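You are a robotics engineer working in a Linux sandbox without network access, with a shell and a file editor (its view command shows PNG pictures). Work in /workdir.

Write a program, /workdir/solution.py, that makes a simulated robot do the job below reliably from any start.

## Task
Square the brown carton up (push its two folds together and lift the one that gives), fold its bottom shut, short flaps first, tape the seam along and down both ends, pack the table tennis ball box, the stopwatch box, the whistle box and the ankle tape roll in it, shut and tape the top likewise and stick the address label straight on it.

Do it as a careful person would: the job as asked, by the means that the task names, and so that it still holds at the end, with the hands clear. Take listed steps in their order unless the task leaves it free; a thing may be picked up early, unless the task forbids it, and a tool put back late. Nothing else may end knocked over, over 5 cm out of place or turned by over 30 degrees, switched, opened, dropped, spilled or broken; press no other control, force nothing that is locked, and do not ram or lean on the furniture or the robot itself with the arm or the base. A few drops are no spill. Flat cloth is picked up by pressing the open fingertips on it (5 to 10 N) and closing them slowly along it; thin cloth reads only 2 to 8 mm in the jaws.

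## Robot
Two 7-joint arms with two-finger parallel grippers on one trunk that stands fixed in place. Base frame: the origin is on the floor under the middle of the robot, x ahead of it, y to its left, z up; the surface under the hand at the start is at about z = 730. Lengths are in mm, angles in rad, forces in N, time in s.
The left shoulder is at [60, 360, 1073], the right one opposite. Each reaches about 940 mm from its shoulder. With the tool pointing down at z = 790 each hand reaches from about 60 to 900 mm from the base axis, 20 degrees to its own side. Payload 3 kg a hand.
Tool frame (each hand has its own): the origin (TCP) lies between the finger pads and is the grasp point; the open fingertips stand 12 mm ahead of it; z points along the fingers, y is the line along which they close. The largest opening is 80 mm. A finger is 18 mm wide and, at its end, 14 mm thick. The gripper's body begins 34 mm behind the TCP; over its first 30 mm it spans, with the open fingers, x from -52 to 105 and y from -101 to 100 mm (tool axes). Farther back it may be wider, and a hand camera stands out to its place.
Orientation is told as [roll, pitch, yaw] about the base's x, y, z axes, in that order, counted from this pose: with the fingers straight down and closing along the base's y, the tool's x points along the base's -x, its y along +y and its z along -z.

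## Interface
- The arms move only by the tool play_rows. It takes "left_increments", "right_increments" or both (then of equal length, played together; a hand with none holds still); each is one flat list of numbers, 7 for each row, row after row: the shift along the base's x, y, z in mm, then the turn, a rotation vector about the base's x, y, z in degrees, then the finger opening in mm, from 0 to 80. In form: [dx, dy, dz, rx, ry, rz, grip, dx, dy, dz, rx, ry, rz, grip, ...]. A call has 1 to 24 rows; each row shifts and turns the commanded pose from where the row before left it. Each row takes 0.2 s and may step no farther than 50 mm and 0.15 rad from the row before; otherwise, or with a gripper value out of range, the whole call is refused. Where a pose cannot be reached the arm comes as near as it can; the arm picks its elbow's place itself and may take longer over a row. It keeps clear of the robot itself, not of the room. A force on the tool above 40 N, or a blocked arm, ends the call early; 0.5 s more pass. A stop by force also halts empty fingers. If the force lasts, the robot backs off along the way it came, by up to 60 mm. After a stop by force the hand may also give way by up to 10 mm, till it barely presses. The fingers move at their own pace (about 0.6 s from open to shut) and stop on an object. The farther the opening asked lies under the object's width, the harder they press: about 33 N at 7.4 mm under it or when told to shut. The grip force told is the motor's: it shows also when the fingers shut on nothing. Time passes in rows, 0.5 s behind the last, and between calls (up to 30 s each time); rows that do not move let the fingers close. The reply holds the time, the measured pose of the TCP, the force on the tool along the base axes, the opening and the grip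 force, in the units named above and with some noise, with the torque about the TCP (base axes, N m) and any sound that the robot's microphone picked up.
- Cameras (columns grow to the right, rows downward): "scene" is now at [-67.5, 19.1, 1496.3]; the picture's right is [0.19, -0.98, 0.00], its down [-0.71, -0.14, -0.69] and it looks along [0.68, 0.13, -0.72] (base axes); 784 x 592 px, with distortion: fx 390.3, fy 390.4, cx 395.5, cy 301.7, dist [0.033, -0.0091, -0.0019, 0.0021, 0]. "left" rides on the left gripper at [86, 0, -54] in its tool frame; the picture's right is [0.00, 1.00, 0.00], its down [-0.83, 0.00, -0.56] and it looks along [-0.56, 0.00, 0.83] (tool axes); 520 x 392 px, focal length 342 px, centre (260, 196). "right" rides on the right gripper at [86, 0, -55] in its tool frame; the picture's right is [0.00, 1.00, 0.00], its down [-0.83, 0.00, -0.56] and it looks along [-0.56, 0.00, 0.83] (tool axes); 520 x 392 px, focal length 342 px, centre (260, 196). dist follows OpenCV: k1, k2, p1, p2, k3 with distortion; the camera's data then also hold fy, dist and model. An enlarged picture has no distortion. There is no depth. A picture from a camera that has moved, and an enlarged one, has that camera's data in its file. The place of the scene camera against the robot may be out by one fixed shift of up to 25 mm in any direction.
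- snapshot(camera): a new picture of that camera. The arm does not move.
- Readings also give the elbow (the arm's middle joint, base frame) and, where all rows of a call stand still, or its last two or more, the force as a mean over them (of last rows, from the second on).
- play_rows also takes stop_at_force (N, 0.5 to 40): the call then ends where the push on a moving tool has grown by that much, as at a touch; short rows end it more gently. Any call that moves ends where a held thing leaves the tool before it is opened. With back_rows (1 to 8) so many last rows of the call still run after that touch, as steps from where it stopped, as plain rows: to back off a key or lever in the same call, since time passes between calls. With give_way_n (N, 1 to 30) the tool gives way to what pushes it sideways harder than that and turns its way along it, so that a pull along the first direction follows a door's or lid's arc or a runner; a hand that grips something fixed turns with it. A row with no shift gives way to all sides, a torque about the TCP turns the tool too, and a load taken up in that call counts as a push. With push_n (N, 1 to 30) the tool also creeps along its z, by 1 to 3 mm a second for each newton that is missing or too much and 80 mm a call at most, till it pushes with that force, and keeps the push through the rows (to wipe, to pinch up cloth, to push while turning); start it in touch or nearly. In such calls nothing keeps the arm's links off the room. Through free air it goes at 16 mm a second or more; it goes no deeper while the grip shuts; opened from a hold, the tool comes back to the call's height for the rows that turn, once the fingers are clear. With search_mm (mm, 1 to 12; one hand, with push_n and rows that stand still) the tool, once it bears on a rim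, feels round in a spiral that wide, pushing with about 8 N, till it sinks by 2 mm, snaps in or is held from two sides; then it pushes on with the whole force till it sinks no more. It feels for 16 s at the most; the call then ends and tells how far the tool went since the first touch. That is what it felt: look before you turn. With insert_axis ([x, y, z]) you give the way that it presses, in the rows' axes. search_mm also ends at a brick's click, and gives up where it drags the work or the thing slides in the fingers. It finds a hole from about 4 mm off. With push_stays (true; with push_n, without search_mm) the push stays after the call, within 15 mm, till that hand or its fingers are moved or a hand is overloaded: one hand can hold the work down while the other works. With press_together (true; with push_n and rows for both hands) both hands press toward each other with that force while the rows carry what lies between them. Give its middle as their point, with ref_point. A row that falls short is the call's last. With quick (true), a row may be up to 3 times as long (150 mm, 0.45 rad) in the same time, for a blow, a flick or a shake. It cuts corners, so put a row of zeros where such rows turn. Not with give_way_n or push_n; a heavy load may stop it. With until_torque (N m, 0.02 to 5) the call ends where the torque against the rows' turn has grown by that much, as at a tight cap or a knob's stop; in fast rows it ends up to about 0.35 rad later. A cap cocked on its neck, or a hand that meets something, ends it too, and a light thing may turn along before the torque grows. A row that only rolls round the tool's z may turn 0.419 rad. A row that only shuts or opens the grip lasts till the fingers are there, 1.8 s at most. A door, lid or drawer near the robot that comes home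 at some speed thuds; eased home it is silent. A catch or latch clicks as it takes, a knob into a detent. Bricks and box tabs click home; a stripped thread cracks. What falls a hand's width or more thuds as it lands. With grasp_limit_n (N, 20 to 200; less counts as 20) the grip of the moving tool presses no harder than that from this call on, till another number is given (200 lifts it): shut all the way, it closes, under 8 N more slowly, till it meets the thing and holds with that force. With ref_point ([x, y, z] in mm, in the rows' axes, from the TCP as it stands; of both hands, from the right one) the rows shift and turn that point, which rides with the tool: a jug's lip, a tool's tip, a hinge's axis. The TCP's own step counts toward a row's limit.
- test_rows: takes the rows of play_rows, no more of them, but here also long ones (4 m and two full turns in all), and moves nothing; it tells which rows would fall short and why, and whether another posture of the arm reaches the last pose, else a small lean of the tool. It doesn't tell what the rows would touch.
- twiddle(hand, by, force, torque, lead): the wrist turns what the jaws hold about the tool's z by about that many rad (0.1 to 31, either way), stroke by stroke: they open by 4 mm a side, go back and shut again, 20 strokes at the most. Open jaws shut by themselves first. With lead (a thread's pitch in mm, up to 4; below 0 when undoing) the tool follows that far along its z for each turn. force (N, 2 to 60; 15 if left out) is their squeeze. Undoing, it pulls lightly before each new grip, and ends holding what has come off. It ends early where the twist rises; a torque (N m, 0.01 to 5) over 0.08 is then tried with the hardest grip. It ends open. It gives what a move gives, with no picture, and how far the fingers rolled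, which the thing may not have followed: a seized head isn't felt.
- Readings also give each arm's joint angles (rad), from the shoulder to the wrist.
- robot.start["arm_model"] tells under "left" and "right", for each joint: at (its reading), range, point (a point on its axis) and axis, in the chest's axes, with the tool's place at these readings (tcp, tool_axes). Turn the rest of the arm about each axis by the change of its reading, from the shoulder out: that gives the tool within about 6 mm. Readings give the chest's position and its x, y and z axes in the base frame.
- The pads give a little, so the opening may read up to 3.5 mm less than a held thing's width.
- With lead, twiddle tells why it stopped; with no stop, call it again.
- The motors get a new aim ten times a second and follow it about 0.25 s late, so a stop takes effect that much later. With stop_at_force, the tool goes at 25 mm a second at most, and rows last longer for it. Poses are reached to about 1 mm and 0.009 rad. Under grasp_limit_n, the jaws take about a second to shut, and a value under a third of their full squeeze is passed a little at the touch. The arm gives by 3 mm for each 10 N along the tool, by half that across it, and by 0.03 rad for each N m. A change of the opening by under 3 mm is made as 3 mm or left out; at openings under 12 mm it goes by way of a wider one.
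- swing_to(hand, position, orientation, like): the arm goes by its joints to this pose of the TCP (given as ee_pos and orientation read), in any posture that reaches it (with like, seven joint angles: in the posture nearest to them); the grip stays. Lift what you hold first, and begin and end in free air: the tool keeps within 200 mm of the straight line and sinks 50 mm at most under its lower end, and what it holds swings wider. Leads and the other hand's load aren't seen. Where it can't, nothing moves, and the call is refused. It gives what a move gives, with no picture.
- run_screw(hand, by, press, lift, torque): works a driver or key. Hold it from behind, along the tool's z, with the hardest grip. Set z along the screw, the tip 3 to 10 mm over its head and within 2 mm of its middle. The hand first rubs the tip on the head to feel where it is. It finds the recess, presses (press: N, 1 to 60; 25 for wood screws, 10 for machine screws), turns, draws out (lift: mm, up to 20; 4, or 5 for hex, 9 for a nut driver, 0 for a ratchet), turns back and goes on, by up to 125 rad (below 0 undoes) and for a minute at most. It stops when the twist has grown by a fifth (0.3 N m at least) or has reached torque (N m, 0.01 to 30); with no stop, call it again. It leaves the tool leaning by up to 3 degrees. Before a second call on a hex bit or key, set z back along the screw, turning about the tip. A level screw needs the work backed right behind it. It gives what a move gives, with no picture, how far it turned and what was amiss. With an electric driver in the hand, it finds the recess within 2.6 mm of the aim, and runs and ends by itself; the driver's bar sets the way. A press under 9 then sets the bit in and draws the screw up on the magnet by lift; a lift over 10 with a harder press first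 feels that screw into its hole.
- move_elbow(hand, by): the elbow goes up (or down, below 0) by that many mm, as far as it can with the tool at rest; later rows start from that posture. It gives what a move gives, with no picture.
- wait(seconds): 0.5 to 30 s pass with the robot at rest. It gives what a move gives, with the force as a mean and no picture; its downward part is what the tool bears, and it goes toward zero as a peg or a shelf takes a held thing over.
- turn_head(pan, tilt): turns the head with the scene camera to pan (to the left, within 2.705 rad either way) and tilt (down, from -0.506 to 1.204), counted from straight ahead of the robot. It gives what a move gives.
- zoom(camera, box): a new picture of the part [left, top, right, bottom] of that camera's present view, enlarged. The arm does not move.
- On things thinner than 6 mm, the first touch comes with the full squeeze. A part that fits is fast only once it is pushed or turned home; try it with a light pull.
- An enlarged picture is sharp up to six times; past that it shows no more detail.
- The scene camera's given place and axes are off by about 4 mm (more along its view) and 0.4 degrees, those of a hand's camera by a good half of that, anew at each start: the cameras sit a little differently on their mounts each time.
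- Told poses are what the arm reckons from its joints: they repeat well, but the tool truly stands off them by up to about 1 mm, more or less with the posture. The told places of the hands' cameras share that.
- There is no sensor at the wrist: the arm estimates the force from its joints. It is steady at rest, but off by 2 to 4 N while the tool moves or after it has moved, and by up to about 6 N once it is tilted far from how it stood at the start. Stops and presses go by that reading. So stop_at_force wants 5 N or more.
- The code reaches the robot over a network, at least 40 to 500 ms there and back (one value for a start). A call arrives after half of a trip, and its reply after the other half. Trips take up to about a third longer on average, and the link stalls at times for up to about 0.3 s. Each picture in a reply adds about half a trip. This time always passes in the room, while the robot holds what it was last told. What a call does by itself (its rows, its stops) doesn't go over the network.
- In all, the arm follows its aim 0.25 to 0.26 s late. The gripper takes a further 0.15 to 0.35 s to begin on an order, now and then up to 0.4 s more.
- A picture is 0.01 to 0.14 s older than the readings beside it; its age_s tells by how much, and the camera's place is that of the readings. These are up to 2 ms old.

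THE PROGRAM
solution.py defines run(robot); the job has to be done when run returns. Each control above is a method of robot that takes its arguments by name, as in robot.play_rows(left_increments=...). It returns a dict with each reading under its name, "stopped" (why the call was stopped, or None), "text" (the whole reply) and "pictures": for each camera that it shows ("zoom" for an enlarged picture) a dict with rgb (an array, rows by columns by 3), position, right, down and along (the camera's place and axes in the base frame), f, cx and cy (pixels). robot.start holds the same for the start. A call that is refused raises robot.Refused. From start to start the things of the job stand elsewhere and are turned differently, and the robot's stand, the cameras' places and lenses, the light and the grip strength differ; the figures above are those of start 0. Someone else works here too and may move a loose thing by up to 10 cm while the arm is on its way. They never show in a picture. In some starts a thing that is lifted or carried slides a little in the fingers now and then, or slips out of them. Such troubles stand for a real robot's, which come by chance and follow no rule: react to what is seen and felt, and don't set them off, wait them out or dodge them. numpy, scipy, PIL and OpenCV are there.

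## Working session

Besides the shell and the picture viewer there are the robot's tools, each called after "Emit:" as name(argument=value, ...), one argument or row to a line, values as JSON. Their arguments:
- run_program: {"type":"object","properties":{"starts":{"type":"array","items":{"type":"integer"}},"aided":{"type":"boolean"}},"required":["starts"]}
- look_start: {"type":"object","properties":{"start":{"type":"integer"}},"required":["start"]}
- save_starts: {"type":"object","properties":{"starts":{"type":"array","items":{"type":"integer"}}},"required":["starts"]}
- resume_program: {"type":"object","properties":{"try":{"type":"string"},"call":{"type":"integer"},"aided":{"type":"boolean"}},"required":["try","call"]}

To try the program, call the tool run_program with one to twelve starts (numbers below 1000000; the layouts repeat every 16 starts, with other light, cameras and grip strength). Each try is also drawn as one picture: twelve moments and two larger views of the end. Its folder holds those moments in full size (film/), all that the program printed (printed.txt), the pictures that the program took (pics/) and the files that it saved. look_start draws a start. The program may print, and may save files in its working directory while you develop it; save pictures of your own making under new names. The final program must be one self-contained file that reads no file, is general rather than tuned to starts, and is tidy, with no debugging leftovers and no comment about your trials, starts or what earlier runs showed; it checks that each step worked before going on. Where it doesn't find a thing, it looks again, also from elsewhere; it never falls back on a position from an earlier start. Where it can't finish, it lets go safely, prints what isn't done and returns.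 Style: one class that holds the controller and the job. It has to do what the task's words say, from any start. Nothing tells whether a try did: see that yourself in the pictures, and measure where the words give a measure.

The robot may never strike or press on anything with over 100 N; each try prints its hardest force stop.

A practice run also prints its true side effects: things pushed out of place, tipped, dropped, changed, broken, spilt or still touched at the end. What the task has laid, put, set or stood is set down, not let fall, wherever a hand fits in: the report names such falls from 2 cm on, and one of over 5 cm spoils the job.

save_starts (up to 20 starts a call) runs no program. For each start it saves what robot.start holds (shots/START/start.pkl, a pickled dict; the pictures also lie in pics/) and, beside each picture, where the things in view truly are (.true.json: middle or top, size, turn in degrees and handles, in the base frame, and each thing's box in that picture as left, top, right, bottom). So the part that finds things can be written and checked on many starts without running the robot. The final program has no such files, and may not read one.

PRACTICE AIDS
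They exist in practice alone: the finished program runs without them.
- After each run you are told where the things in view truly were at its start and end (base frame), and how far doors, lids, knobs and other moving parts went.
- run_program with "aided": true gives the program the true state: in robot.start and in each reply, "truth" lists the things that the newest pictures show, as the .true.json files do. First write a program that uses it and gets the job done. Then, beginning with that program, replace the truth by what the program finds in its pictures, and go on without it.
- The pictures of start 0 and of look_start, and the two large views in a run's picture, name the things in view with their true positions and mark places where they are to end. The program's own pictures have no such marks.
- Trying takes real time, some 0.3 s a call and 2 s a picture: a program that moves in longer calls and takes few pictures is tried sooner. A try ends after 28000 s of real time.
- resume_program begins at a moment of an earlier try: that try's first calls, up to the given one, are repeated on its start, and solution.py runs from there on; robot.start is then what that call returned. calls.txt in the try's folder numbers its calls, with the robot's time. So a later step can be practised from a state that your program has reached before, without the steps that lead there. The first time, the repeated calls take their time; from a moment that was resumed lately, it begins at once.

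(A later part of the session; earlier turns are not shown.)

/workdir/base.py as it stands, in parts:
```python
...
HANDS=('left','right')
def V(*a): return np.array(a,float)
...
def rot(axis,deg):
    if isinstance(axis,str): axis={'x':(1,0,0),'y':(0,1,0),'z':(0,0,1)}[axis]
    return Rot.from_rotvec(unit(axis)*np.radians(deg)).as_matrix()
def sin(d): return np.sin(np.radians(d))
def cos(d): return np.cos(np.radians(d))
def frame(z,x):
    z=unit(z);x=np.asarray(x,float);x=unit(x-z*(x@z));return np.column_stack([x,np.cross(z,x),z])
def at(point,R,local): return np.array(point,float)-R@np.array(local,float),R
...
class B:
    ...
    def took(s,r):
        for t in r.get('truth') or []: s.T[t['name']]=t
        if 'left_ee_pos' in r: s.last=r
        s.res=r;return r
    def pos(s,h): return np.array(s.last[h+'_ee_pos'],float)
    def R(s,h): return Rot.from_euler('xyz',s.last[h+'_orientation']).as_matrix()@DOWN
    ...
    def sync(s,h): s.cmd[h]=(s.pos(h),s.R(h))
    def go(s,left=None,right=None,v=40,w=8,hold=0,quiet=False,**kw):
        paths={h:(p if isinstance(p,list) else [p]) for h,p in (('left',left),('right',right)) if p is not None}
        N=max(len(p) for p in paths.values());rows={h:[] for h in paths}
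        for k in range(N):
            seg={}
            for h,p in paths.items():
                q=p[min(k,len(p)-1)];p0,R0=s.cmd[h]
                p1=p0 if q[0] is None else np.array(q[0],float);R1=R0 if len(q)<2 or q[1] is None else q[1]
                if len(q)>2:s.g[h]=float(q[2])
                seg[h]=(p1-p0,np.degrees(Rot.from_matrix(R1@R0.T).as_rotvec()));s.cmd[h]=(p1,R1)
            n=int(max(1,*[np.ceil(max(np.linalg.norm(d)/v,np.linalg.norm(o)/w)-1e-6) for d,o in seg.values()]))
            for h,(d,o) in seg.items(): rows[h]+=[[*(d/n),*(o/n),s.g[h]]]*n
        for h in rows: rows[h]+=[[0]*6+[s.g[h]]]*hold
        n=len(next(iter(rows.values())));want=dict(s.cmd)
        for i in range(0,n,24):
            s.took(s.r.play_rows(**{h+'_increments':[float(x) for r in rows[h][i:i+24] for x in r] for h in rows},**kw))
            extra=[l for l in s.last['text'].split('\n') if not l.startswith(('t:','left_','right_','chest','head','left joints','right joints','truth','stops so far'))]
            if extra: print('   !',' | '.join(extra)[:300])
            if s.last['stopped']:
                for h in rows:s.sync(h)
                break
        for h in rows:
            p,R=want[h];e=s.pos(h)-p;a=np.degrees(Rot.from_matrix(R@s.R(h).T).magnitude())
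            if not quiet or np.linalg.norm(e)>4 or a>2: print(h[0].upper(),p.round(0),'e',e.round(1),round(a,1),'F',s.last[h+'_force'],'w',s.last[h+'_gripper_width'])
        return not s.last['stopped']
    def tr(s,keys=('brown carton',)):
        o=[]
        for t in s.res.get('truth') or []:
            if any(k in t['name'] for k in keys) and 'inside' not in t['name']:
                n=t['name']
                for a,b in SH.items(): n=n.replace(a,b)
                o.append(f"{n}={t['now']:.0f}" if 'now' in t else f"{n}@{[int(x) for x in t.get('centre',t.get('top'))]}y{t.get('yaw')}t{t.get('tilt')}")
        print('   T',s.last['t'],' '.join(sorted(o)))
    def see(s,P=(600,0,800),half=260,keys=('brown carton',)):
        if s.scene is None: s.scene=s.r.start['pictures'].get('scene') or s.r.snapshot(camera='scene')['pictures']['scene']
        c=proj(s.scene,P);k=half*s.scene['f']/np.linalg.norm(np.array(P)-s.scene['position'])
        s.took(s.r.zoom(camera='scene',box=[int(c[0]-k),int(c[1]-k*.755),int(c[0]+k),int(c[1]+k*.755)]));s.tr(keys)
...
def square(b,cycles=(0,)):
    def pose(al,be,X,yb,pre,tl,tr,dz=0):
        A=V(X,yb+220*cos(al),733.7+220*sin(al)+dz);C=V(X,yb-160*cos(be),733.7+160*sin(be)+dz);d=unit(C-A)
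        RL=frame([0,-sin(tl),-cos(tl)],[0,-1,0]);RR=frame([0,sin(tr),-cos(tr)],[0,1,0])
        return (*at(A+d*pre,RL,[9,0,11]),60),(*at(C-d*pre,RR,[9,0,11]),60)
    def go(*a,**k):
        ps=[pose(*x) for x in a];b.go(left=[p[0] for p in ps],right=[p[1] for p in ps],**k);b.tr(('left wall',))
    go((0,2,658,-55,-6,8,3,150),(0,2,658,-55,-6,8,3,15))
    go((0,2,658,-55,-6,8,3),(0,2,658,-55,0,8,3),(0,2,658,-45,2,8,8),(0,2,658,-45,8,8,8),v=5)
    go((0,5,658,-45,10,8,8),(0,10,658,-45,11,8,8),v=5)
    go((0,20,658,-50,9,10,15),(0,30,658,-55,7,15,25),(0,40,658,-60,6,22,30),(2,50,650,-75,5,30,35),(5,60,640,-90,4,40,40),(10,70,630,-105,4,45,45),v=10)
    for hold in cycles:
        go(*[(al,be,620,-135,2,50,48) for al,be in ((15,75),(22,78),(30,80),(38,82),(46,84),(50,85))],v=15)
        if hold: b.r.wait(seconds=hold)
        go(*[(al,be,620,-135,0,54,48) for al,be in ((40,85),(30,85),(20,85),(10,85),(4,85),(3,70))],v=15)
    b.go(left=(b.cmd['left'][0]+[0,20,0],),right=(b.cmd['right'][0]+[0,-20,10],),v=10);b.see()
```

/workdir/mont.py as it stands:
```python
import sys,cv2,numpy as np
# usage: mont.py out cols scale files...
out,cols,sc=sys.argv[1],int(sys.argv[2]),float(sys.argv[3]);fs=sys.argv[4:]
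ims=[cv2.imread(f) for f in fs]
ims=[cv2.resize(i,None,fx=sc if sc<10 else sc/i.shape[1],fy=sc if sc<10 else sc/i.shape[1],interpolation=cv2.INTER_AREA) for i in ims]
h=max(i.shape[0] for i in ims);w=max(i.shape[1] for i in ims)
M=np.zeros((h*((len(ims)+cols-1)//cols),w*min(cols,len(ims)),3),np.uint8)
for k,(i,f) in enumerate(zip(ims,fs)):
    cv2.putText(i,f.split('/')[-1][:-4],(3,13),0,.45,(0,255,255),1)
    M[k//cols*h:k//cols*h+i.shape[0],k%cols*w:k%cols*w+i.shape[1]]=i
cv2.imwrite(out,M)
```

Emit:
run_program(
  starts=[1],
  aided=true,
)

```text
start 1: the program ran to its end; ended at 76 s after 15 calls; force stops 0; side effects: parcel is still touched; picture: runs/007_start1/film.png
truly, at the start (base frame, mm): brown carton middle [658.0, 55.0, 732.0], turned -90.0 degrees; table tennis ball box middle [514.0, 314.0, 761.0], turned 95.0 degrees; brown carton inside top [613.0, 55.0, 813.0], turned -90.0 degrees; stopwatch box middle [590.0, 366.0, 755.0], turned 95.0 degrees; whistle box middle [595.0, 256.0, 754.0], turned 95.0 degrees; ankle tape roll middle [666.0, 293.0, 759.0], turned 95.0 degrees; address label middle [797.0, 295.0, 805.0], turned -90.0 degrees; gear board middle [589.0, 321.0, 735.0], turned 95.0 degrees; brown carton back bottom flap middle [567.0, -105.0, 741.0], turned to 0.0 degrees (shut 90.0, open 0.0); brown carton right bottom flap middle [571.0, -135.0, 735.0], turned to -0.0 degrees (shut 90.0, open 0.0); brown carton back wall middle [658.0, -105.0, 741.0], turned to 178.0 degrees (shut 90.0, open 0.0); brown carton front bottom flap middle [567.0, 55.0, 732.0], turned to 0.0 degrees (shut 90.0, open 0.0); brown carton left bottom flap middle [571.0, 85.0, 738.0], turned to 0.0 degrees (shut 90.0, open 0.0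); brown carton back top flap middle [749.0, -105.0, 741.0], turned to 0.0 degrees (shut 90.0, open 0.0); brown carton left wall middle [658.0, 85.0, 738.0], turned to 2.0 degrees (shut 90.0, open 0.0); red tape gun middle [661.0, -335.0, 769.0], turned 0.0 degrees
truly, at the end (base frame, mm): brown carton middle [622.0, -3.0, 741.0], turned -90.0 degrees; table tennis ball box middle [514.0, 314.0, 761.0], turned 95.0 degrees; stopwatch box middle [590.0, 366.0, 755.0], turned 95.0 degrees; whistle box middle [595.0, 256.0, 754.0], turned 95.0 degrees; ankle tape roll middle [666.0, 293.0, 759.0], turned 95.0 degrees; address label middle [797.0, 295.0, 805.0], turned -90.0 degrees; brown carton left wall middle [622.0, 83.0, 830.0], turned to 76.7 degrees (shut 90.0, open 0.0); brown carton right wall middle [622.0, -140.0, 809.0], turned to 76.7 degrees (shut 90.0, open 0.0); brown carton left bottom flap middle [535.0, 83.0, 830.0], turned to 0.0 degrees (shut 90.0, open 0.0); brown carton left top flap middle [709.0, 83.0, 830.0], turned to 0.0 degrees (shut 90.0, open 0.0); brown carton right bottom flap middle [535.0, -140.0, 809.0], turned to -0.0 degrees (shut 90.0, open 0.0); brown carton front bottom flap middle [531.0, -3.0, 742.0], turned to 0.2 degrees (shut 90.0, open 0.0); brown carton right top flap middle [710.0, -140.0, 809.0], turned to -0.0 degrees (shut 90.0, open 0.0); brown carton front top flap middle [713.0, -3.0, 741.0], turned to 0.0 degrees (shut 90.0, open 0.0); brown carton back wall middle [622.0, -54.0, 897.0], turned to 103.3 degrees (shut 90.0, open 0.0); red tape gun middle [662.0, -335.0, 769.0], turned 0.0 degrees
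truly, parts that move: brown carton back bottom flap turns from 90 (shut) to 0 (open) degrees: 0 at the start, 0 to 0 on the way, 0 at the end; brown carton right bottom flap turns from 90 (shut) to 0 (open) degrees: -0 at the start, -0 to -0 on the way, -0 at the end; brown carton back wall turns from 90 (shut) to 0 (open) degrees: 178 at the start, 45 to 178 on the way, 103.3 at the end; brown carton front bottom flap turns from 90 (shut) to 0 (open) degrees: 0 at the start, 0 to 0.2 on the way, 0.2 at the end; brown carton left bottom flap turns from 90 (shut) to 0 (open) degrees: 0 at the start, 0 to 0 on the way, 0 at the end; brown carton back top flap turns from 90 (shut) to 0 (open) degrees: 0 at the start, 0 to 0 on the way, 0 at the end; brown carton left wall turns from 90 (shut) to 0 (open) degrees: 2 at the start, 2 to 135 on the way, 76.7 at the end; brown carton left top flap turns from 90 (shut) to 0 (open) degrees: 0 at the start, 0 to 0 on the way, 0 at the end
L [658. 181. 758.] e [ 0.1  0.1 -0.9] 0.2 F [-1.4, 0.7, 0.6] w 59.9
R [ 658. -230.  765.] e [0.4 1.1 0.3] 0.3 F [0.2, 0.3, 1.0] w 59.9
   T 3.8 lW=2
L [658. 177. 743.] e [ 1.3  7.5 -0.2] 0.5 F [-1.9, 12.6, 4.9] w 60.2
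R [ 658. -207.  749.] e [ 1.2 -8.2  2.2] 1.0 F [-2.3, -18.0, 3.9] w 59.9
   T 6.4 lW=2
L [658. 174. 744.] e [ 1.8 10.9 -0.8] 0.7 F [-2.5, 18.4, 3.3] w 60.2
R [ 658. -202.  770.] e [  1.9 -10.7   1. ] 0.6 F [0.2, -21.7, -0.6] w 59.9
   T 8.1 lW=10
L [630. 122. 775.] e [ 2.   6.  -0.4] 0.6 F [1.2, 8.7, 1.7] w 60.2
R [ 630. -170.  884.] e [ 1.8 -2.1  4.6] 0.2 F [2.8, -6.0, 8.4] w 59.9
   T 12.1 lW=81
L [620.  19. 902.] e [ 2.4  4.5 -1.3] 0.3 F [3.3, 8.4, -0.1] w 59.9
R [ 620. -161.  894.] e [ 1.1 -5.4  0.9] 0.2 F [-0.2, -11.4, 0.5] w 59.9
   T 15.9 lW=135
L [620.  99. 744.] e [ 0.5 -0.1  0.3] 0.6 F [-1.2, -1.1, 6.4] w 59.9
R [ 620. -204.  885.] e [-0.1  0.3  0.9] 0.1 F [1.6, -0.3, -0.4] w 59.9
   T 19.9 lW=75
L [620.  19. 902.] e [ 1.2  0.2 -1. ] 0.3 F [-1.5, 0.6, 1.6] w 59.9
R [ 620. -161.  894.] e [ 0.5 -0.5  0. ] 0.1 F [1.7, -3.3, -2.0] w 59.9
   T 24.0 lW=135
L [620.  99. 744.] e [0.6 0.2 0.5] 0.5 F [0.5, 0.2, 7.0] w 59.9
R [ 620. -204.  885.] e [-0.4  0.3  1. ] 0.1 F [2.4, 1.2, -0.1] w 59.9
   T 28.0 lW=73
L [620.  19. 902.] e [ 0.9 -0.1 -1.4] 0.3 F [0.2, -2.3, -2.6] w 59.9
R [ 620. -161.  894.] e [ 0.8 -0.8  4.5] 0.2 F [1.2, -5.5, 9.3] w 59.9
   T 32.0 lW=134
L [620.  99. 744.] e [ 0.4 -0.3  0.3] 0.6 F [-2.2, -1.5, 4.7] w 59.9
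R [ 620. -204.  885.] e [0.  0.2 1.2] 0.1 F [1.5, 0.2, -0.6] w 59.9
   T 66.7 lW=77
L [620.  19. 902.] e [ 0.4  0.1 -1.2] 0.4 F [-1.1, -2.6, -0.8] w 59.9
R [ 620. -161.  894.] e [ 0.6 -1.1  4.1] 0.1 F [1.5, -4.9, 7.7] w 59.9
   T 70.7 lW=134
L [620.  99. 744.] e [ 0.3 -1.2  0.4] 0.5 F [-0.1, -0.5, 7.6] w 59.9
R [ 620. -204.  885.] e [-0.2  0.1  1.4] 0.1 F [1.4, 0.4, -0.1] w 59.9
   T 74.8 lW=77
L [620. 119. 744.] e [ 0.1 -3.5  0.1] 0.7 F [0.8, -9.0, 6.0] w 59.9
R [ 620. -224.  895.] e [0.2 0.  1.8] 0.1 F [0.5, 0.1, 0.1] w 59.9
   T 76.0 C@[622, -3, 741]y-90.0t5 bW=103 fB=0 fT=0 lB=0 lT=0 lW=77 rB=-0 rT=-0 rW=77
```

```bash
cd /workdir; ls runs/007_start1/film; python3 -c "
from PIL import Image; print(Image.open('runs/007_start1/film.png').size, Image.open('runs/007_start1/film/00_0s.png').size)"
```

```text
00_0s.png
01_6s.png
02_6s.png
03_12s.png
04_20s.png
05_28s.png
06_28s.png
07_63s.png
08_71s.png
09_76s.png
10_76s.png
11_76s.png
(1280, 1000) (640, 400)
```

View /workdir/runs/007_start1/film.png

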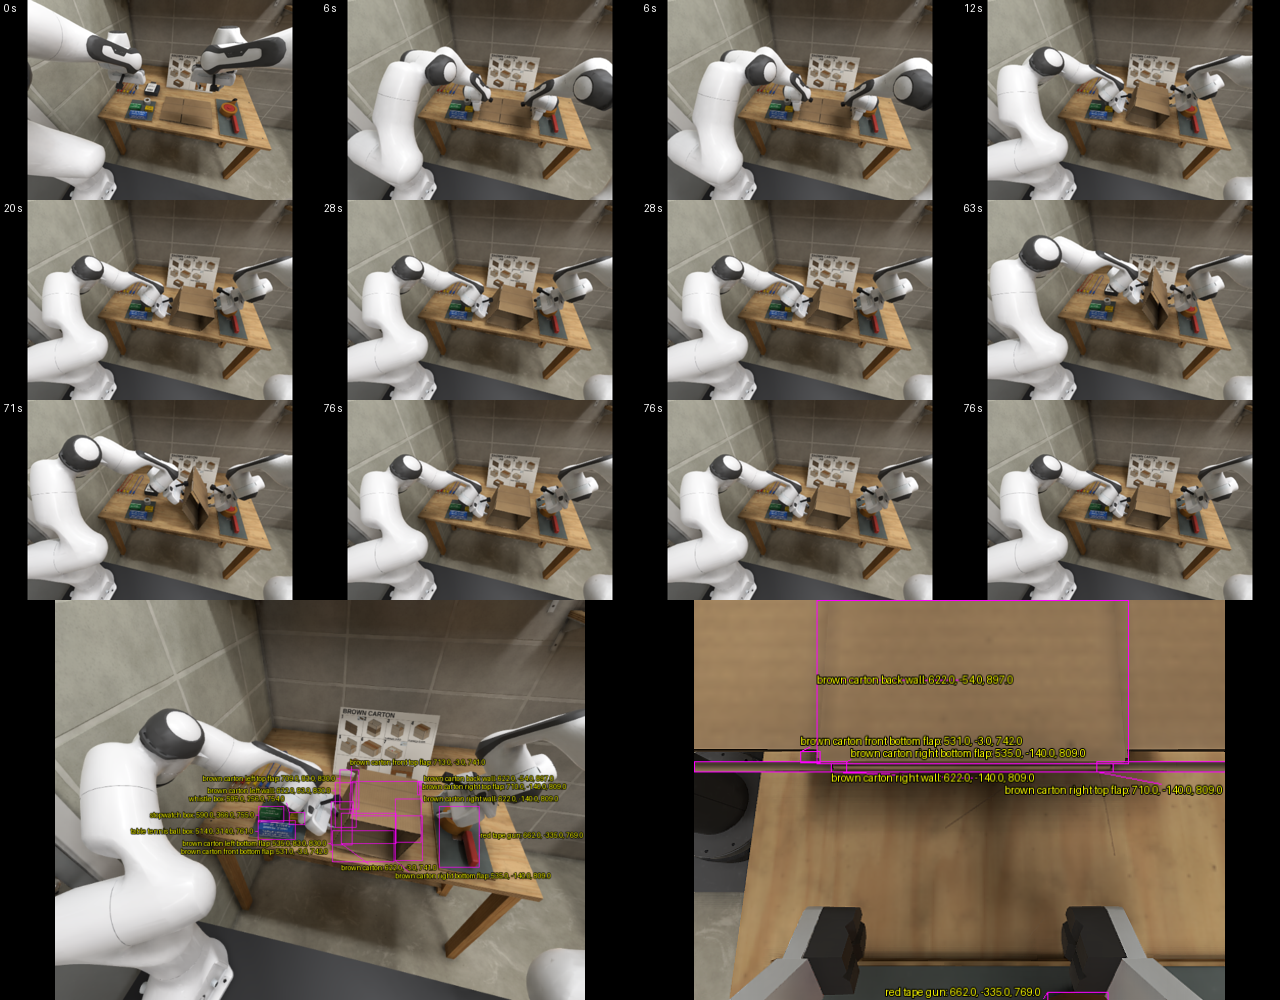

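```bash
cd /workdir
python3 - <<'E'
s=open('base.py').read()
s=s.replace("((40,85),(30,85),(20,85),(10,85),(4,85),(3,70))","((40,85),(30,86),(20,87),(10,88),(4,88))").replace("(al,be,620,-135,0,54,48)","(al,be,620,-135,1,54,48)").replace("(46,84),(50,85)","(46,84),(49,85)")
s+='''
def presspose(side,P,roll,tau,pre,g):
    """side +1 left; P point on the wall; roll: camera direction about +y from up; tau>0: camera side nearer the wall"""
    n=V(0,-side,0);cd=rot('y',roll)@V(0,0,1)
    R=frame(n*cos(tau)-cd*sin(tau),cd);e=8*np.sign(tau)
    return (*at(P+cd*e+n*pre,R,[e,0,11.5]),g)
def flip(b,c0,c1,off,rolls,taus,lift,g,lean=0):
    """c0,c1 carton centres; off contact offset from centre at the start"""
    def both(s,pre,up=0):
        a=(rolls[1]-rolls[0])*s;c=c0+(c1-c0)*s+rot('y',a)@off+V(0,lean*(1-s),up)
        return [presspose(k,c+V(0,113.5*k,0),rolls[0]+a,taus[0]+(taus[1]-taus[0])*s,pre,g) for k in (1,-1)]
    def go(*a,**k):
        ps=[both(*x) for x in a];b.go(left=[p[0] for p in ps],right=[p[1] for p in ps],**k);b.tr()
    go((0,-25,60));go((0,-15));go((0,5),v=6);b.see()
    go(*[(s,5,lift(s)) for s in np.linspace(0,.5,6)],v=20);b.see()
    go(*[(s,5,lift(s)) for s in np.linspace(.6,1,5)],v=20)
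    go((1,5,0),v=8);b.see()
    go((1,-20,0),v=8);go((1,-30,100));b.see()
'''
open('base.py','w').write(s)
E
cat base.py > solution.py; cat >> solution.py <<'E'
def run(robot):
    b=B(robot)
    square(b)
    c=(V(*b.T['brown carton left wall']['centre'])+b.T['brown carton right wall']['centre'])/2
    b.go(left=(b.cmd['left'][0]+[0,0,100],))
    flip(b,c,V(620,-20,860.5),V(0,0,45),(-45,45),(28,28),lambda s:8+48*np.sin(np.pi*s),40,-8)
E
```

```text
(no output)
```

Emit:
run_program(
  starts=[1],
  aided=true,
)

```text
start 1: the program ran to its end; ended at 36 s after 21 calls; force stops 0; side effects: none; picture: runs/008_start1/film.png
truly, at the start (base frame, mm): brown carton middle [658.0, 55.0, 732.0], turned -90.0 degrees; table tennis ball box middle [514.0, 314.0, 761.0], turned 95.0 degrees; brown carton inside top [613.0, 55.0, 813.0], turned -90.0 degrees; stopwatch box middle [590.0, 366.0, 755.0], turned 95.0 degrees; whistle box middle [595.0, 256.0, 754.0], turned 95.0 degrees; ankle tape roll middle [666.0, 293.0, 759.0], turned 95.0 degrees; address label middle [797.0, 295.0, 805.0], turned -90.0 degrees; gear board middle [589.0, 321.0, 735.0], turned 95.0 degrees; brown carton back bottom flap middle [567.0, -105.0, 741.0], turned to 0.0 degrees (shut 90.0, open 0.0); brown carton right bottom flap middle [571.0, -135.0, 735.0], turned to -0.0 degrees (shut 90.0, open 0.0); brown carton back wall middle [658.0, -105.0, 741.0], turned to 178.0 degrees (shut 90.0, open 0.0); brown carton front bottom flap middle [567.0, 55.0, 732.0], turned to 0.0 degrees (shut 90.0, open 0.0); brown carton left bottom flap middle [571.0, 85.0, 738.0], turned to 0.0 degrees (shut 90.0, open 0.0); brown carton back top flap middle [749.0, -105.0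, 741.0], turned to 0.0 degrees (shut 90.0, open 0.0); brown carton left wall middle [658.0, 85.0, 738.0], turned to 2.0 degrees (shut 90.0, open 0.0); red tape gun middle [661.0, -335.0, 769.0], turned 0.0 degrees
truly, at the end (base frame, mm): brown carton middle [606.0, 68.0, 732.0], turned -85.0 degrees; table tennis ball box middle [514.0, 314.0, 761.0], turned 95.0 degrees; brown carton inside top [561.0, 65.0, 813.0], turned -85.0 degrees; stopwatch box middle [590.0, 366.0, 755.0], turned 95.0 degrees; whistle box middle [595.0, 256.0, 754.0], turned 95.0 degrees; ankle tape roll middle [666.0, 293.0, 759.0], turned 95.0 degrees; address label middle [797.0, 295.0, 805.0], turned -90.0 degrees; brown carton left top flap middle [688.0, 128.0, 789.0], turned to 0.0 degrees (shut 90.0, open 0.0); brown carton back wall middle [616.0, -50.0, 843.0], turned to 137.8 degrees (shut 90.0, open 0.0); brown carton back top flap middle [707.0, -42.0, 843.0], turned to 0.0 degrees (shut 90.0, open 0.0); brown carton left wall middle [601.0, 120.0, 789.0], turned to 42.2 degrees (shut 90.0, open 0.0); brown carton right wall middle [620.0, -102.0, 786.0], turned to 42.2 degrees (shut 90.0, open 0.0); brown carton right top flap middle [708.0, -94.0, 786.0], turned to -0.0 degrees (shut 90.0, open 0.0); brown carton back bottom flap middle [525.0, -57.0, 843.0], turned to 0.0 degrees (shut 90.0, open 0.0); brown carton right bottom flap middle [533.0, -109.0, 786.0], turned to -0.0 degrees (shut 90.0, open 0.0); brown carton left bottom flap middle [514.0, 113.0, 789.0], turned to 0.0 degrees (shut 90.0, open 0.0)
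truly, parts that move: brown carton back bottom flap turns from 90 (shut) to 0 (open) degrees: 0 at the start, 0 to 0 on the way, 0 at the end; brown carton right bottom flap turns from 90 (shut) to 0 (open) degrees: -0 at the start, -0 to -0 on the way, -0 at the end; brown carton back wall turns from 90 (shut) to 0 (open) degrees: 178 at the start, 45 to 178 on the way, 137.8 at the end; brown carton front bottom flap turns from 90 (shut) to 0 (open) degrees: 0 at the start, 0 to 0.1 on the way, 0.1 at the end; brown carton left bottom flap turns from 90 (shut) to 0 (open) degrees: 0 at the start, 0 to 0 on the way, 0 at the end; brown carton back top flap turns from 90 (shut) to 0 (open) degrees: 0 at the start, 0 to 0 on the way, 0 at the end; brown carton left wall turns from 90 (shut) to 0 (open) degrees: 2 at the start, 2 to 135 on the way, 42.2 at the end; brown carton left top flap turns from 90 (shut) to 0 (open) degrees: 0 at the start, 0 to 0 on the way, 0 at the end
 measured one
L [616.  95. 862.] e [ 3.5 14.8 25.2] 20.7 F [0.0, -3.0, 0.2] w 40.0
R [ 616. -190.  862.] e [ 2.3  2.5 49.8] 21.4 F [2.4, -2.4, -0.2] w 40.0
   T 24.2 C@[615, 1, 732]y-87.0t0 bB=0 bT=0 bW=116 lB=0 lT=0 lW=64 rB=-0 rT=-0 rW=64
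   ! the left forearm leant on something, up to 28 N | stopped in row 2 (left hand): the arm was blocked; the commanded pose is now the measured one
L [616.  75. 862.] e [ 3.2 21.1 25.7] 20.2 F [0.9, 0.0, -0.4] w 40.0
R [ 616. -170.  862.] e [  2.2 -15.5  50.3] 20.5 F [1.2, -1.9, 0.2] w 40.0
   T 26.0 C@[615, 2, 732]y-87.0t0 bB=0 bT=0 bW=116 lB=0 lT=0 lW=64 rB=-0 rT=-0 rW=64
   T 26.0 C@[615, 2, 732]y-87.0t0 bB=0 bT=0 bW=116 lB=0 lT=0 lW=64 rB=-0 rT=-0 rW=64
   ! the left forearm leant on something, up to 66 N | hardest press of base, trunk or arm so far: 63 N | stopped in row 3 (left hand): the arm was blocked; the commanded pose is now the measured one
L [652.  89. 931.] e [-37.2 -22.6 -48.2] 35.3 F [-0.5, -0.5, -0.4] w 40.0
R [ 652. -156.  931.] e [-34.7 -23.3 -38.1] 34.8 F [2.1, -0.2, -0.7] w 40.0
   T 28.2 C@[615, 53, 732]y-87.0t0 bB=0 bT=0 bW=135 lB=0 lT=0 lW=45 rB=-0 rT=-0 rW=45
   T 28.2 C@[615, 53, 732]y-87.0t0 bB=0 bT=0 bW=135 lB=0 lT=0 lW=45 rB=-0 rT=-0 rW=45
   ! hardest press of base, trunk or arm so far: 63 N
L [669. 102. 873.] e [-0.7  0.3 -0.4] 0.1 F [-0.9, -4.5, 2.1] w 40.0
R [ 669. -142.  873.] e [-0.1  0.2  0.2] 0.4 F [2.2, -1.1, 0.4] w 40.0
   T 31.8 C@[609, 64, 732]y-86.0t0 bB=0 bT=0 bW=141 fT=0 lT=0 lW=39 rB=-0 rT=-0 rW=39
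   ! hardest press of base, trunk or arm so far: 63 N
L [669. 102. 865.] e [-0.6 -0.2 -0.2] 0.2 F [-0.8, -2.6, 2.0] w 40.0
R [ 669. -142.  865.] e [-0.8 -0.2  0. ] 0.5 F [1.7, -2.0, 1.2] w 39.8
   T 32.7 C@[606, 69, 732]y-85.0t0 bB=0 bT=0 bW=144 fT=0 lT=0 lW=36 rB=-0 rT=-0 rW=36
   T 32.7 C@[605, 69, 732]y-85.0t0 bB=0 bT=0 bW=144 fB=0 fT=0 lB=0 lT=0 lW=36 rB=-0
   ! hardest press of base, trunk or arm so far: 63 N
L [669. 127. 865.] e [ 0.2 -0.4 -0.1] 0.2 F [0.1, -6.4, 0.7] w 40.0
R [ 669. -167.  865.] e [0.4 0.  0.1] 0.5 F [1.9, -0.3, -0.2] w 40.0
   T 34.3 C@[606, 68, 732]y-85.0t0 bB=0 bT=0 bW=144 fT=0 lB=0 lT=0 lW=36 rB=-0
   ! hardest press of base, trunk or arm so far: 63 N
L [669. 137. 965.] e [ 0.2 -0.9 -0.3] 0.0 F [-1.4, -2.4, 0.2] w 40.0
R [ 669. -177.  965.] e [-0.1  0.4 -0.7] 0.3 F [1.7, -1.5, -0.7] w 40.0
   T 35.5 C@[606, 68, 732]y-85.0t0 bB=0 bT=0 bW=138 fT=0 lB=0 lT=0 lW=42 rB=-0
   T 35.5 C@[606, 68, 732]y-85.0t0 bB=0 bT=0 bW=138 lB=0 lT=0 lW=42 rB=-0 rT=-0 rW=42
```

```bash
cd /workdir; sed -n 19,30p runs/008_start1/printed.txt | cut -c1-170; python3 mont.py v/m.png 2 1 $(ls runs/008_start1/film/*.png | sed -n '7,8p')
```

```text
L [620. 118. 749.] e [ 0.7  0.1 -1.5] 0.2 F [1.4, -2.2, -1.4] w 59.9
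R [ 620. -174.  904.] e [0.4 0.9 0.5] 0.2 F [1.4, 0.9, 0.1] w 59.9
   T 20.4 C@[621, -24, 732]y-90.0t0 bB=0 bT=0 bW=101 lB=0 lT=0 lW=79 rB=-0 rT=-0 rW=79
L [620. 118. 849.] e [ 0.5 -0.  -1.7] 0.3 F [-2.2, -2.2, -0.3] w 59.9
   ! the left forearm leant on something, up to 24 N | stopped in row 5 (left hand): the arm was blocked (forearm on something outside); the commanded pose is now the mea
L [616. 105. 922.] e [  2.6   4.9 -35.3] 21.1 F [0.1, -4.3, -0.9] w 40.0
R [ 616. -200.  922.] e [ 2.2 12.2 -9.2] 21.8 F [1.3, -0.8, -0.2] w 40.0
   T 23.4 C@[623, -23, 732]y-89.0t0 bB=0 bT=0 bW=106 lB=0 lT=0 lW=74 rB=-0 rT=-0 rW=74
   ! the left forearm leant on something, up to 26 N | stopped in row 2 (left hand): the arm was blocked; the commanded pose is now the measured one
L [616.  95. 862.] e [ 3.5 14.8 25.2] 20.7 F [0.0, -3.0, 0.2] w 40.0
R [ 616. -190.  862.] e [ 2.3  2.5 49.8] 21.4 F [2.4, -2.4, -0.2] w 40.0
   T 24.2 C@[615, 1, 732]y-87.0t0 bB=0 bT=0 bW=116 lB=0 lT=0 lW=64 rB=-0 rT=-0 rW=64
```

View /workdir/v/m.png

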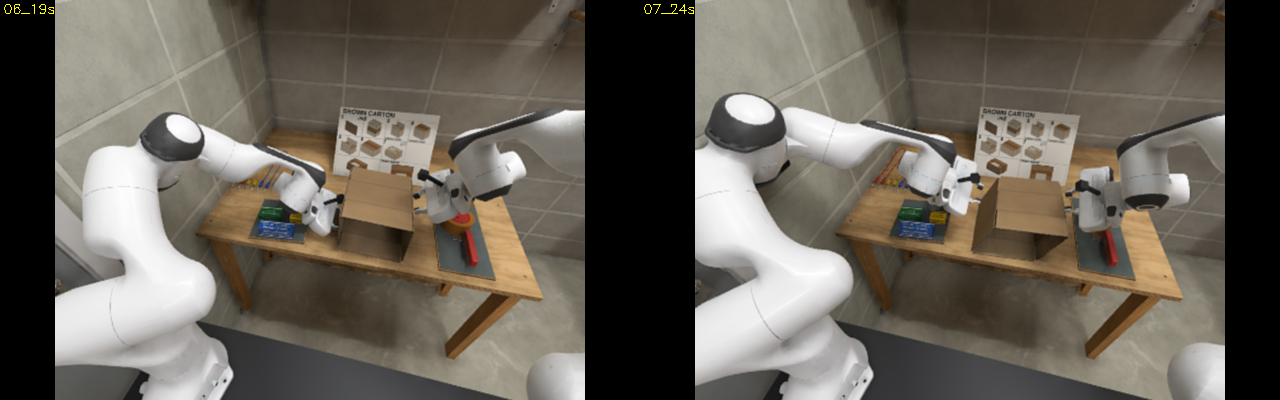

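```bash
cd /workdir
cat > kin.py <<'E'
import numpy as np
from scipy.spatial.transform import Rotation as Rot
class Arm:
    def __init__(s,m,chest=(0,0,1073.)):
        s.at=np.array(m['at']);s.rng=np.array(m['range']);s.pt=np.array(m['point'])+chest
        s.ax=np.array(m['axis']);s.ax/=np.linalg.norm(s.ax,axis=1)[:,None]
        s.tcp=np.array(m['tcp'])+chest;s.R0=Rot.from_matrix(np.array(m['tool_axes']).T).as_matrix()
    def fk(s,q):
        Rs=Rot.from_rotvec(s.ax*(q-s.at)[:,None]).as_matrix();R=np.eye(3);t=np.zeros(3);P=np.zeros((7,3));A=P.copy()
        for i in range(7):
            P[i]=R@s.pt[i]+t;A[i]=R@s.ax[i];R=R@Rs[i];t=P[i]-R@s.pt[i]
        return R@s.tcp+t,R@s.R0,P,A
    def jac(s,q,p1,R1):
        p,R,P,A=s.fk(q)
        return np.vstack([np.cross(A,p-P).T/1000,A.T]),np.r_[(p1-p)/1000,Rot.from_matrix(R1@R.T).as_rotvec()]
    def ik(s,q,p,R,n=30):
        q=np.array(q,float)
        for i in range(n):
            J,e=s.jac(q,p,R)
            if np.abs(e).max()<1e-4:return q,True
            d=J.T@np.linalg.solve(J@J.T+1e-5*np.eye(6),e);d*=min(1,.3/np.abs(d).max())
            q=np.clip(q+d,*s.rng.T)
        return q,False
E
cat base.py > solution.py; cat >> solution.py <<'E'
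def run(robot):
    b=B(robot);log=[]
    def rec(tag): log.append((tag,{k:v for k,v in b.last.items() if k not in('pictures','truth')}))
    rec('start')
    def both(P,roll,tau,k=1):
        b.go(left=presspose(1,V(*P)+[0,113,0],roll,tau,0,40),right=presspose(-1,V(*P)-[0,113,0],roll,tau,0,40),quiet=True);rec('go')
    both((600,0,1000),0,80);both((600,0,1000),0,60);both((600,0,1000),0,45)
    b.go(left=(None,),right=(None,),hold=10);rec('hold')
    both((600,0,990),0,45);both((600,0,1000),0,45)
    b.took(robot.move_elbow(hand='left',by=60));rec('elbow');print(b.last['text'][-200:])
    b.go(left=(None,),right=(None,),hold=10);rec('hold')
    both((600,0,990),0,45);both((600,0,1000),0,45)
    for r,t in ((0,35),(-20,30),(-45,28),(-20,28),(0,28),(20,28),(45,28),(0,28),(-45,14),(-90,0)):
        both((600,0,1000),r,t)
        if b.last['left_elbow'][1]>470: b.took(robot.move_elbow(hand='left',by=60));rec('elbow')
    pickle.dump(log,open('log.pkl','wb'))
    robot.turn_head(pan=.9,tilt=.9);robot.snapshot(camera='scene')
    robot.turn_head(pan=0,tilt=.2);robot.snapshot(camera='scene')
E
```

```text
(no output)
```

Emit:
run_program(
  starts=[1],
)

```text
start 1: the program ran to its end; ended at 34 s after 24 calls; force stops 0; side effects: none; picture: runs/009_start1/film.png
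truly, at the start (base frame, mm): brown carton middle [658.0, 55.0, 732.0], turned -90.0 degrees; table tennis ball box middle [514.0, 314.0, 761.0], turned 95.0 degrees; brown carton inside top [613.0, 55.0, 813.0], turned -90.0 degrees; stopwatch box middle [590.0, 366.0, 755.0], turned 95.0 degrees; whistle box middle [595.0, 256.0, 754.0], turned 95.0 degrees; ankle tape roll middle [666.0, 293.0, 759.0], turned 95.0 degrees; address label middle [797.0, 295.0, 805.0], turned -90.0 degrees; gear board middle [589.0, 321.0, 735.0], turned 95.0 degrees; brown carton back bottom flap middle [567.0, -105.0, 741.0], turned to 0.0 degrees (shut 90.0, open 0.0); brown carton right bottom flap middle [571.0, -135.0, 735.0], turned to -0.0 degrees (shut 90.0, open 0.0); brown carton back wall middle [658.0, -105.0, 741.0], turned to 178.0 degrees (shut 90.0, open 0.0); brown carton front bottom flap middle [567.0, 55.0, 732.0], turned to 0.0 degrees (shut 90.0, open 0.0); brown carton left bottom flap middle [571.0, 85.0, 738.0], turned to 0.0 degrees (shut 90.0, open 0.0); brown carton back top flap middle [749.0, -105.0, 741.0], turned to 0.0 degrees (shut 90.0, open 0.0); brown carton left wall middle [658.0, 85.0, 738.0], turned to 2.0 degrees (shut 90.0, open 0.0); red tape gun middle [661.0, -335.0, 769.0], turned 0.0 degrees
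truly, at the end (base frame, mm): brown carton middle [658.0, 55.0, 732.0], turned -90.0 degrees; table tennis ball box middle [514.0, 314.0, 761.0], turned 95.0 degrees; brown carton inside top [613.0, 55.0, 813.0], turned -90.0 degrees; stopwatch box middle [590.0, 366.0, 755.0], turned 95.0 degrees; whistle box middle [595.0, 256.0, 754.0], turned 95.0 degrees; ankle tape roll middle [666.0, 293.0, 759.0], turned 95.0 degrees; address label middle [797.0, 295.0, 805.0], turned -90.0 degrees; brown carton back wall middle [658.0, -105.0, 741.0], turned to 178.0 degrees (shut 90.0, open 0.0); brown carton left bottom flap middle [571.0, 85.0, 738.0], turned to 0.0 degrees (shut 90.0, open 0.0); brown carton left wall middle [658.0, 85.0, 738.0], turned to 2.0 degrees (shut 90.0, open 0.0); brown carton front bottom flap middle [567.0, 55.0, 732.0], turned to 0.0 degrees (shut 90.0, open 0.0); brown carton back top flap middle [749.0, -105.0, 741.0], turned to 0.0 degrees (shut 90.0, open 0.0); brown carton left top flap middle [745.0, 85.0, 738.0], turned to 0.0 degrees (shut 90.0, open 0.0); brown carton front top flap middle [749.0, 55.0, 732.0], turned to 0.0 degrees (shut 90.0, open 0.0); red tape gun middle [661.0, -335.0, 769.0], turned 0.0 degrees; gear board middle [589.0, 321.0, 735.0], turned 95.0 degrees
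truly, parts that move: brown carton back bottom flap turns from 90 (shut) to 0 (open) degrees: 0 at the start, 0 to 0 on the way, 0 at the end; brown carton right bottom flap turns from 90 (shut) to 0 (open) degrees: -0 at the start, -0 to -0 on the way, -0 at the end; brown carton back wall turns from 90 (shut) to 0 (open) degrees: 178 at the start, 178 to 178 on the way, 178 at the end; brown carton front bottom flap turns from 90 (shut) to 0 (open) degrees: 0 at the start, 0 to 0 on the way, 0 at the end; brown carton left bottom flap turns from 90 (shut) to 0 (open) degrees: 0 at the start, 0 to 0 on the way, 0 at the end; brown carton back top flap turns from 90 (shut) to 0 (open) degrees: 0 at the start, 0 to 0 on the way, 0 at the end; brown carton left wall turns from 90 (shut) to 0 (open) degrees: 2 at the start, 2 to 2 on the way, 2 at the end; brown carton left top flap turns from 90 (shut) to 0 (open) degrees: 0 at the start, 0 to 0 on the way, 0 at the end
L [ 600.  127. 1010.] e [-0.2  0.1 -0.4] 0.2 F [-1.5, -2.5, 2.0] w 40.0
R [ 600. -127. 1010.] e [ 0.5 -0.1 -0.3] 0.2 F [1.2, -0.9, -1.0] w 40.0
.059, 2.133, 1.011, 0.934, 1.14]
right_elbow: [187.0, -331.2, 1372.1]
chest position: [-0.0, 0.0, 1073.0]
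chest axes: [[1.0, 0.0, 0.0], [0.0, 1.0, 0.0], [0.0, 0.0, 1.0]]
head pan, tilt: [0.223, 0.766]
L [ 600.  127. 1010.] e [-0.5 -0.1 -0.6] 0.2 F [0.2, -1.9, -0.4] w 40.0
R [ 600. -127. 1010.] e [ 0.3 -0.  -0.5] 0.3 F [1.1, -0.7, -1.7] w 40.0
```

```bash
cd /workdir; cat > t1.py <<'E'
from kin import *
import pickle
np.set_printoptions(precision=2,suppress=True,linewidth=200)
L=pickle.load(open('runs/009_start1/log.pkl','rb'))
DOWN=np.diag([-1.,1,-1])
for h in ('left',):
    A=Arm(L[0][1]['arm_model'][h])
    pose=lambda r:(np.array(r[h+'_ee_pos']),Rot.from_euler('xyz',r[h+'_orientation']).as_matrix()@DOWN)
    for (t0,r0),(t1,r1) in zip(L,L[1:]):
        q=np.array(r0[h+'_joint angles']);(p0,R0),(p1,R1)=pose(r0),pose(r1);w=Rot.from_matrix(R1@R0.T).as_rotvec()
        for s in np.linspace(0,1,20): q,ok=A.ik(q,p0+(p1-p0)*s,Rot.from_rotvec(w*s).as_matrix()@R0)
        q1=np.array(r1[h+'_joint angles'])
        print(t1,q1,'diff',round(np.abs(q1-q).max(),3),np.array(r1[h+'_elbow']).round(),A.fk(q)[2][3].round(),'fk',np.linalg.norm(A.fk(q1)[0]-p1).round(1))
E
python3 t1.py; python3 mont.py v/m.png 2 1 $(ls runs/009_start1/pics/*scene.png | tail -2)
```

```text
go [0.1  0.15 0.29 2.04 0.15 0.89 1.86] diff 0.01 [ 184.  324. 1373.] [ 184.  325. 1373.] fk 0.4
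go [-0.01  0.14  0.32  2.12  0.63  0.82  1.45] diff 0.004 [ 181.  335. 1375.] [ 181.  335. 1375.] fk 0.9
go [-0.08  0.16  0.34  2.14  0.97  0.9   1.16] diff 0.003 [ 190.  343. 1372.] [ 190.  343. 1372.] fk 0.7
hold [-0.08  0.16  0.33  2.14  0.97  0.9   1.17] diff 0.001 [ 190.  343. 1372.] [ 190.  343. 1372.] fk 0.4
go [-0.08  0.18  0.34  2.14  0.98  0.89  1.15] diff 0.001 [ 195.  343. 1370.] [ 194.  343. 1370.] fk 0.6
go [-0.08  0.16  0.33  2.14  0.97  0.9   1.17] diff 0.003 [ 190.  343. 1372.] [ 190.  343. 1372.] fk 0.3
elbow [-0.08  0.16  0.33  2.14  0.97  0.9   1.17] diff 0.001 [ 190.  343. 1372.] [ 190.  343. 1372.] fk 0.2
hold [-0.08  0.16  0.33  2.14  0.97  0.9   1.17] diff 0.001 [ 190.  343. 1372.] [ 190.  343. 1372.] fk 0.2
go [-0.08  0.18  0.33  2.14  0.98  0.89  1.15] diff 0.002 [ 194.  343. 1370.] [ 194.  343. 1370.] fk 0.9
go [-0.08  0.16  0.33  2.14  0.97  0.9   1.17] diff 0.001 [ 190.  343. 1372.] [ 189.  343. 1372.] fk 0.7
go [-0.13  0.19  0.34  2.14  1.15  0.99  1.  ] diff 0.002 [ 199.  350. 1368.] [ 200.  350. 1368.] fk 0.7
go [-0.14  0.15  0.36  2.25  1.45  0.9   0.5 ] diff 0.003 [ 185.  348. 1374.] [ 185.  348. 1374.] fk 0.5
go [-0.15  0.13  0.37  2.32  1.77  0.91 -0.13] diff 0.004 [ 180.  348. 1377.] [ 180.  348. 1377.] fk 0.4
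go [-0.14  0.16  0.35  2.24  1.46  0.94  0.48] diff 0.003 [ 190.  350. 1373.] [ 189.  350. 1373.] fk 1.2
go [-0.14  0.22  0.33  2.15  1.26  1.07  0.91] diff 0.003 [ 208.  355. 1364.] [ 208.  355. 1364.] fk 0.8
go [-0.15  0.31  0.3   2.02  1.12  1.24  1.28] diff 0.002 [ 234.  362. 1349.] [ 234.  362. 1350.] fk 0.7
go [-0.15  0.45  0.27  1.87  1.06  1.46  1.69] diff 0.002 [ 269.  370. 1324.] [ 269.  370. 1324.] fk 0.9
go [-0.14  0.22  0.32  2.14  1.26  1.07  0.91] diff 0.003 [ 208.  355. 1364.] [ 208.  355. 1364.] fk 0.2
go [-0.21  0.26  0.34  2.24  1.65  1.19 -0.15] diff 0.005 [ 217.  365. 1359.] [ 218.  365. 1359.] fk 0.7
go [-0.29  0.42  0.37  2.12  1.53  1.42 -0.95] diff 0.045 [ 259.  387. 1330.] [ 259.  383. 1331.] fk 1.1
```

View /workdir/v/m.png

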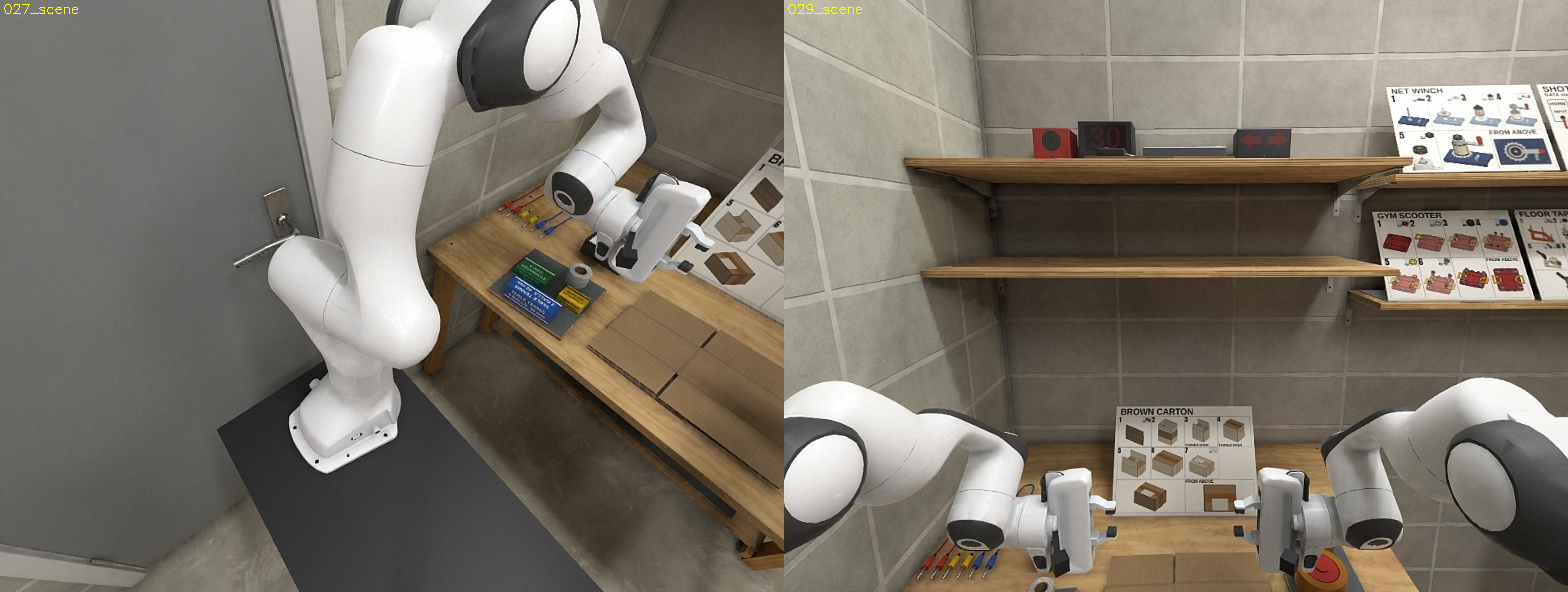

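```bash
cd /workdir
python3 - <<'E'
s=open('base.py').read()
s=s.replace("""        if 'left_ee_pos' in r: s.last=r
""","""        if 'left_ee_pos' in r: s.last=r
        pickle.dump({k:v for k,v in r.items() if k!='pictures'},open('log.pkl','ab'))
""")
s=s.replace("'w',s.last[h+'_gripper_width'])","'w',s.last[h+'_gripper_width'],'ey',round(s.last[h+'_elbow'][1]),'q567',np.round(s.last[h+'_joint angles'][4:],1))")
s=s.replace("""                for h in rows:s.sync(h)
                break""","""                for h in rows:s.sync(h)
                if 'stop_at_force' not in kw: s.see();raise Exception('stopped')
                break""")
open('base.py','w').write(s)
E
cat base.py > solution.py; cat >> solution.py <<'E'
def run(robot):
    b=B(robot)
    square(b)
    c=(V(*b.T['brown carton left wall']['centre'])+b.T['brown carton right wall']['centre'])/2
    b.go(left=(b.cmd['left'][0]+[0,20,100],),right=(b.cmd['right'][0]+[0,-20,20],))
    for h in HANDS: b.took(robot.move_elbow(hand=h,by=150));print(b.last[h+'_elbow'],b.last['t'])
    flip(b,c,V(620,-20,860.5),V(0,0,45),(-45,45),(28,28),lambda s:8+48*np.sin(np.pi*s),40,-8)
E
```

```text
(no output)
```

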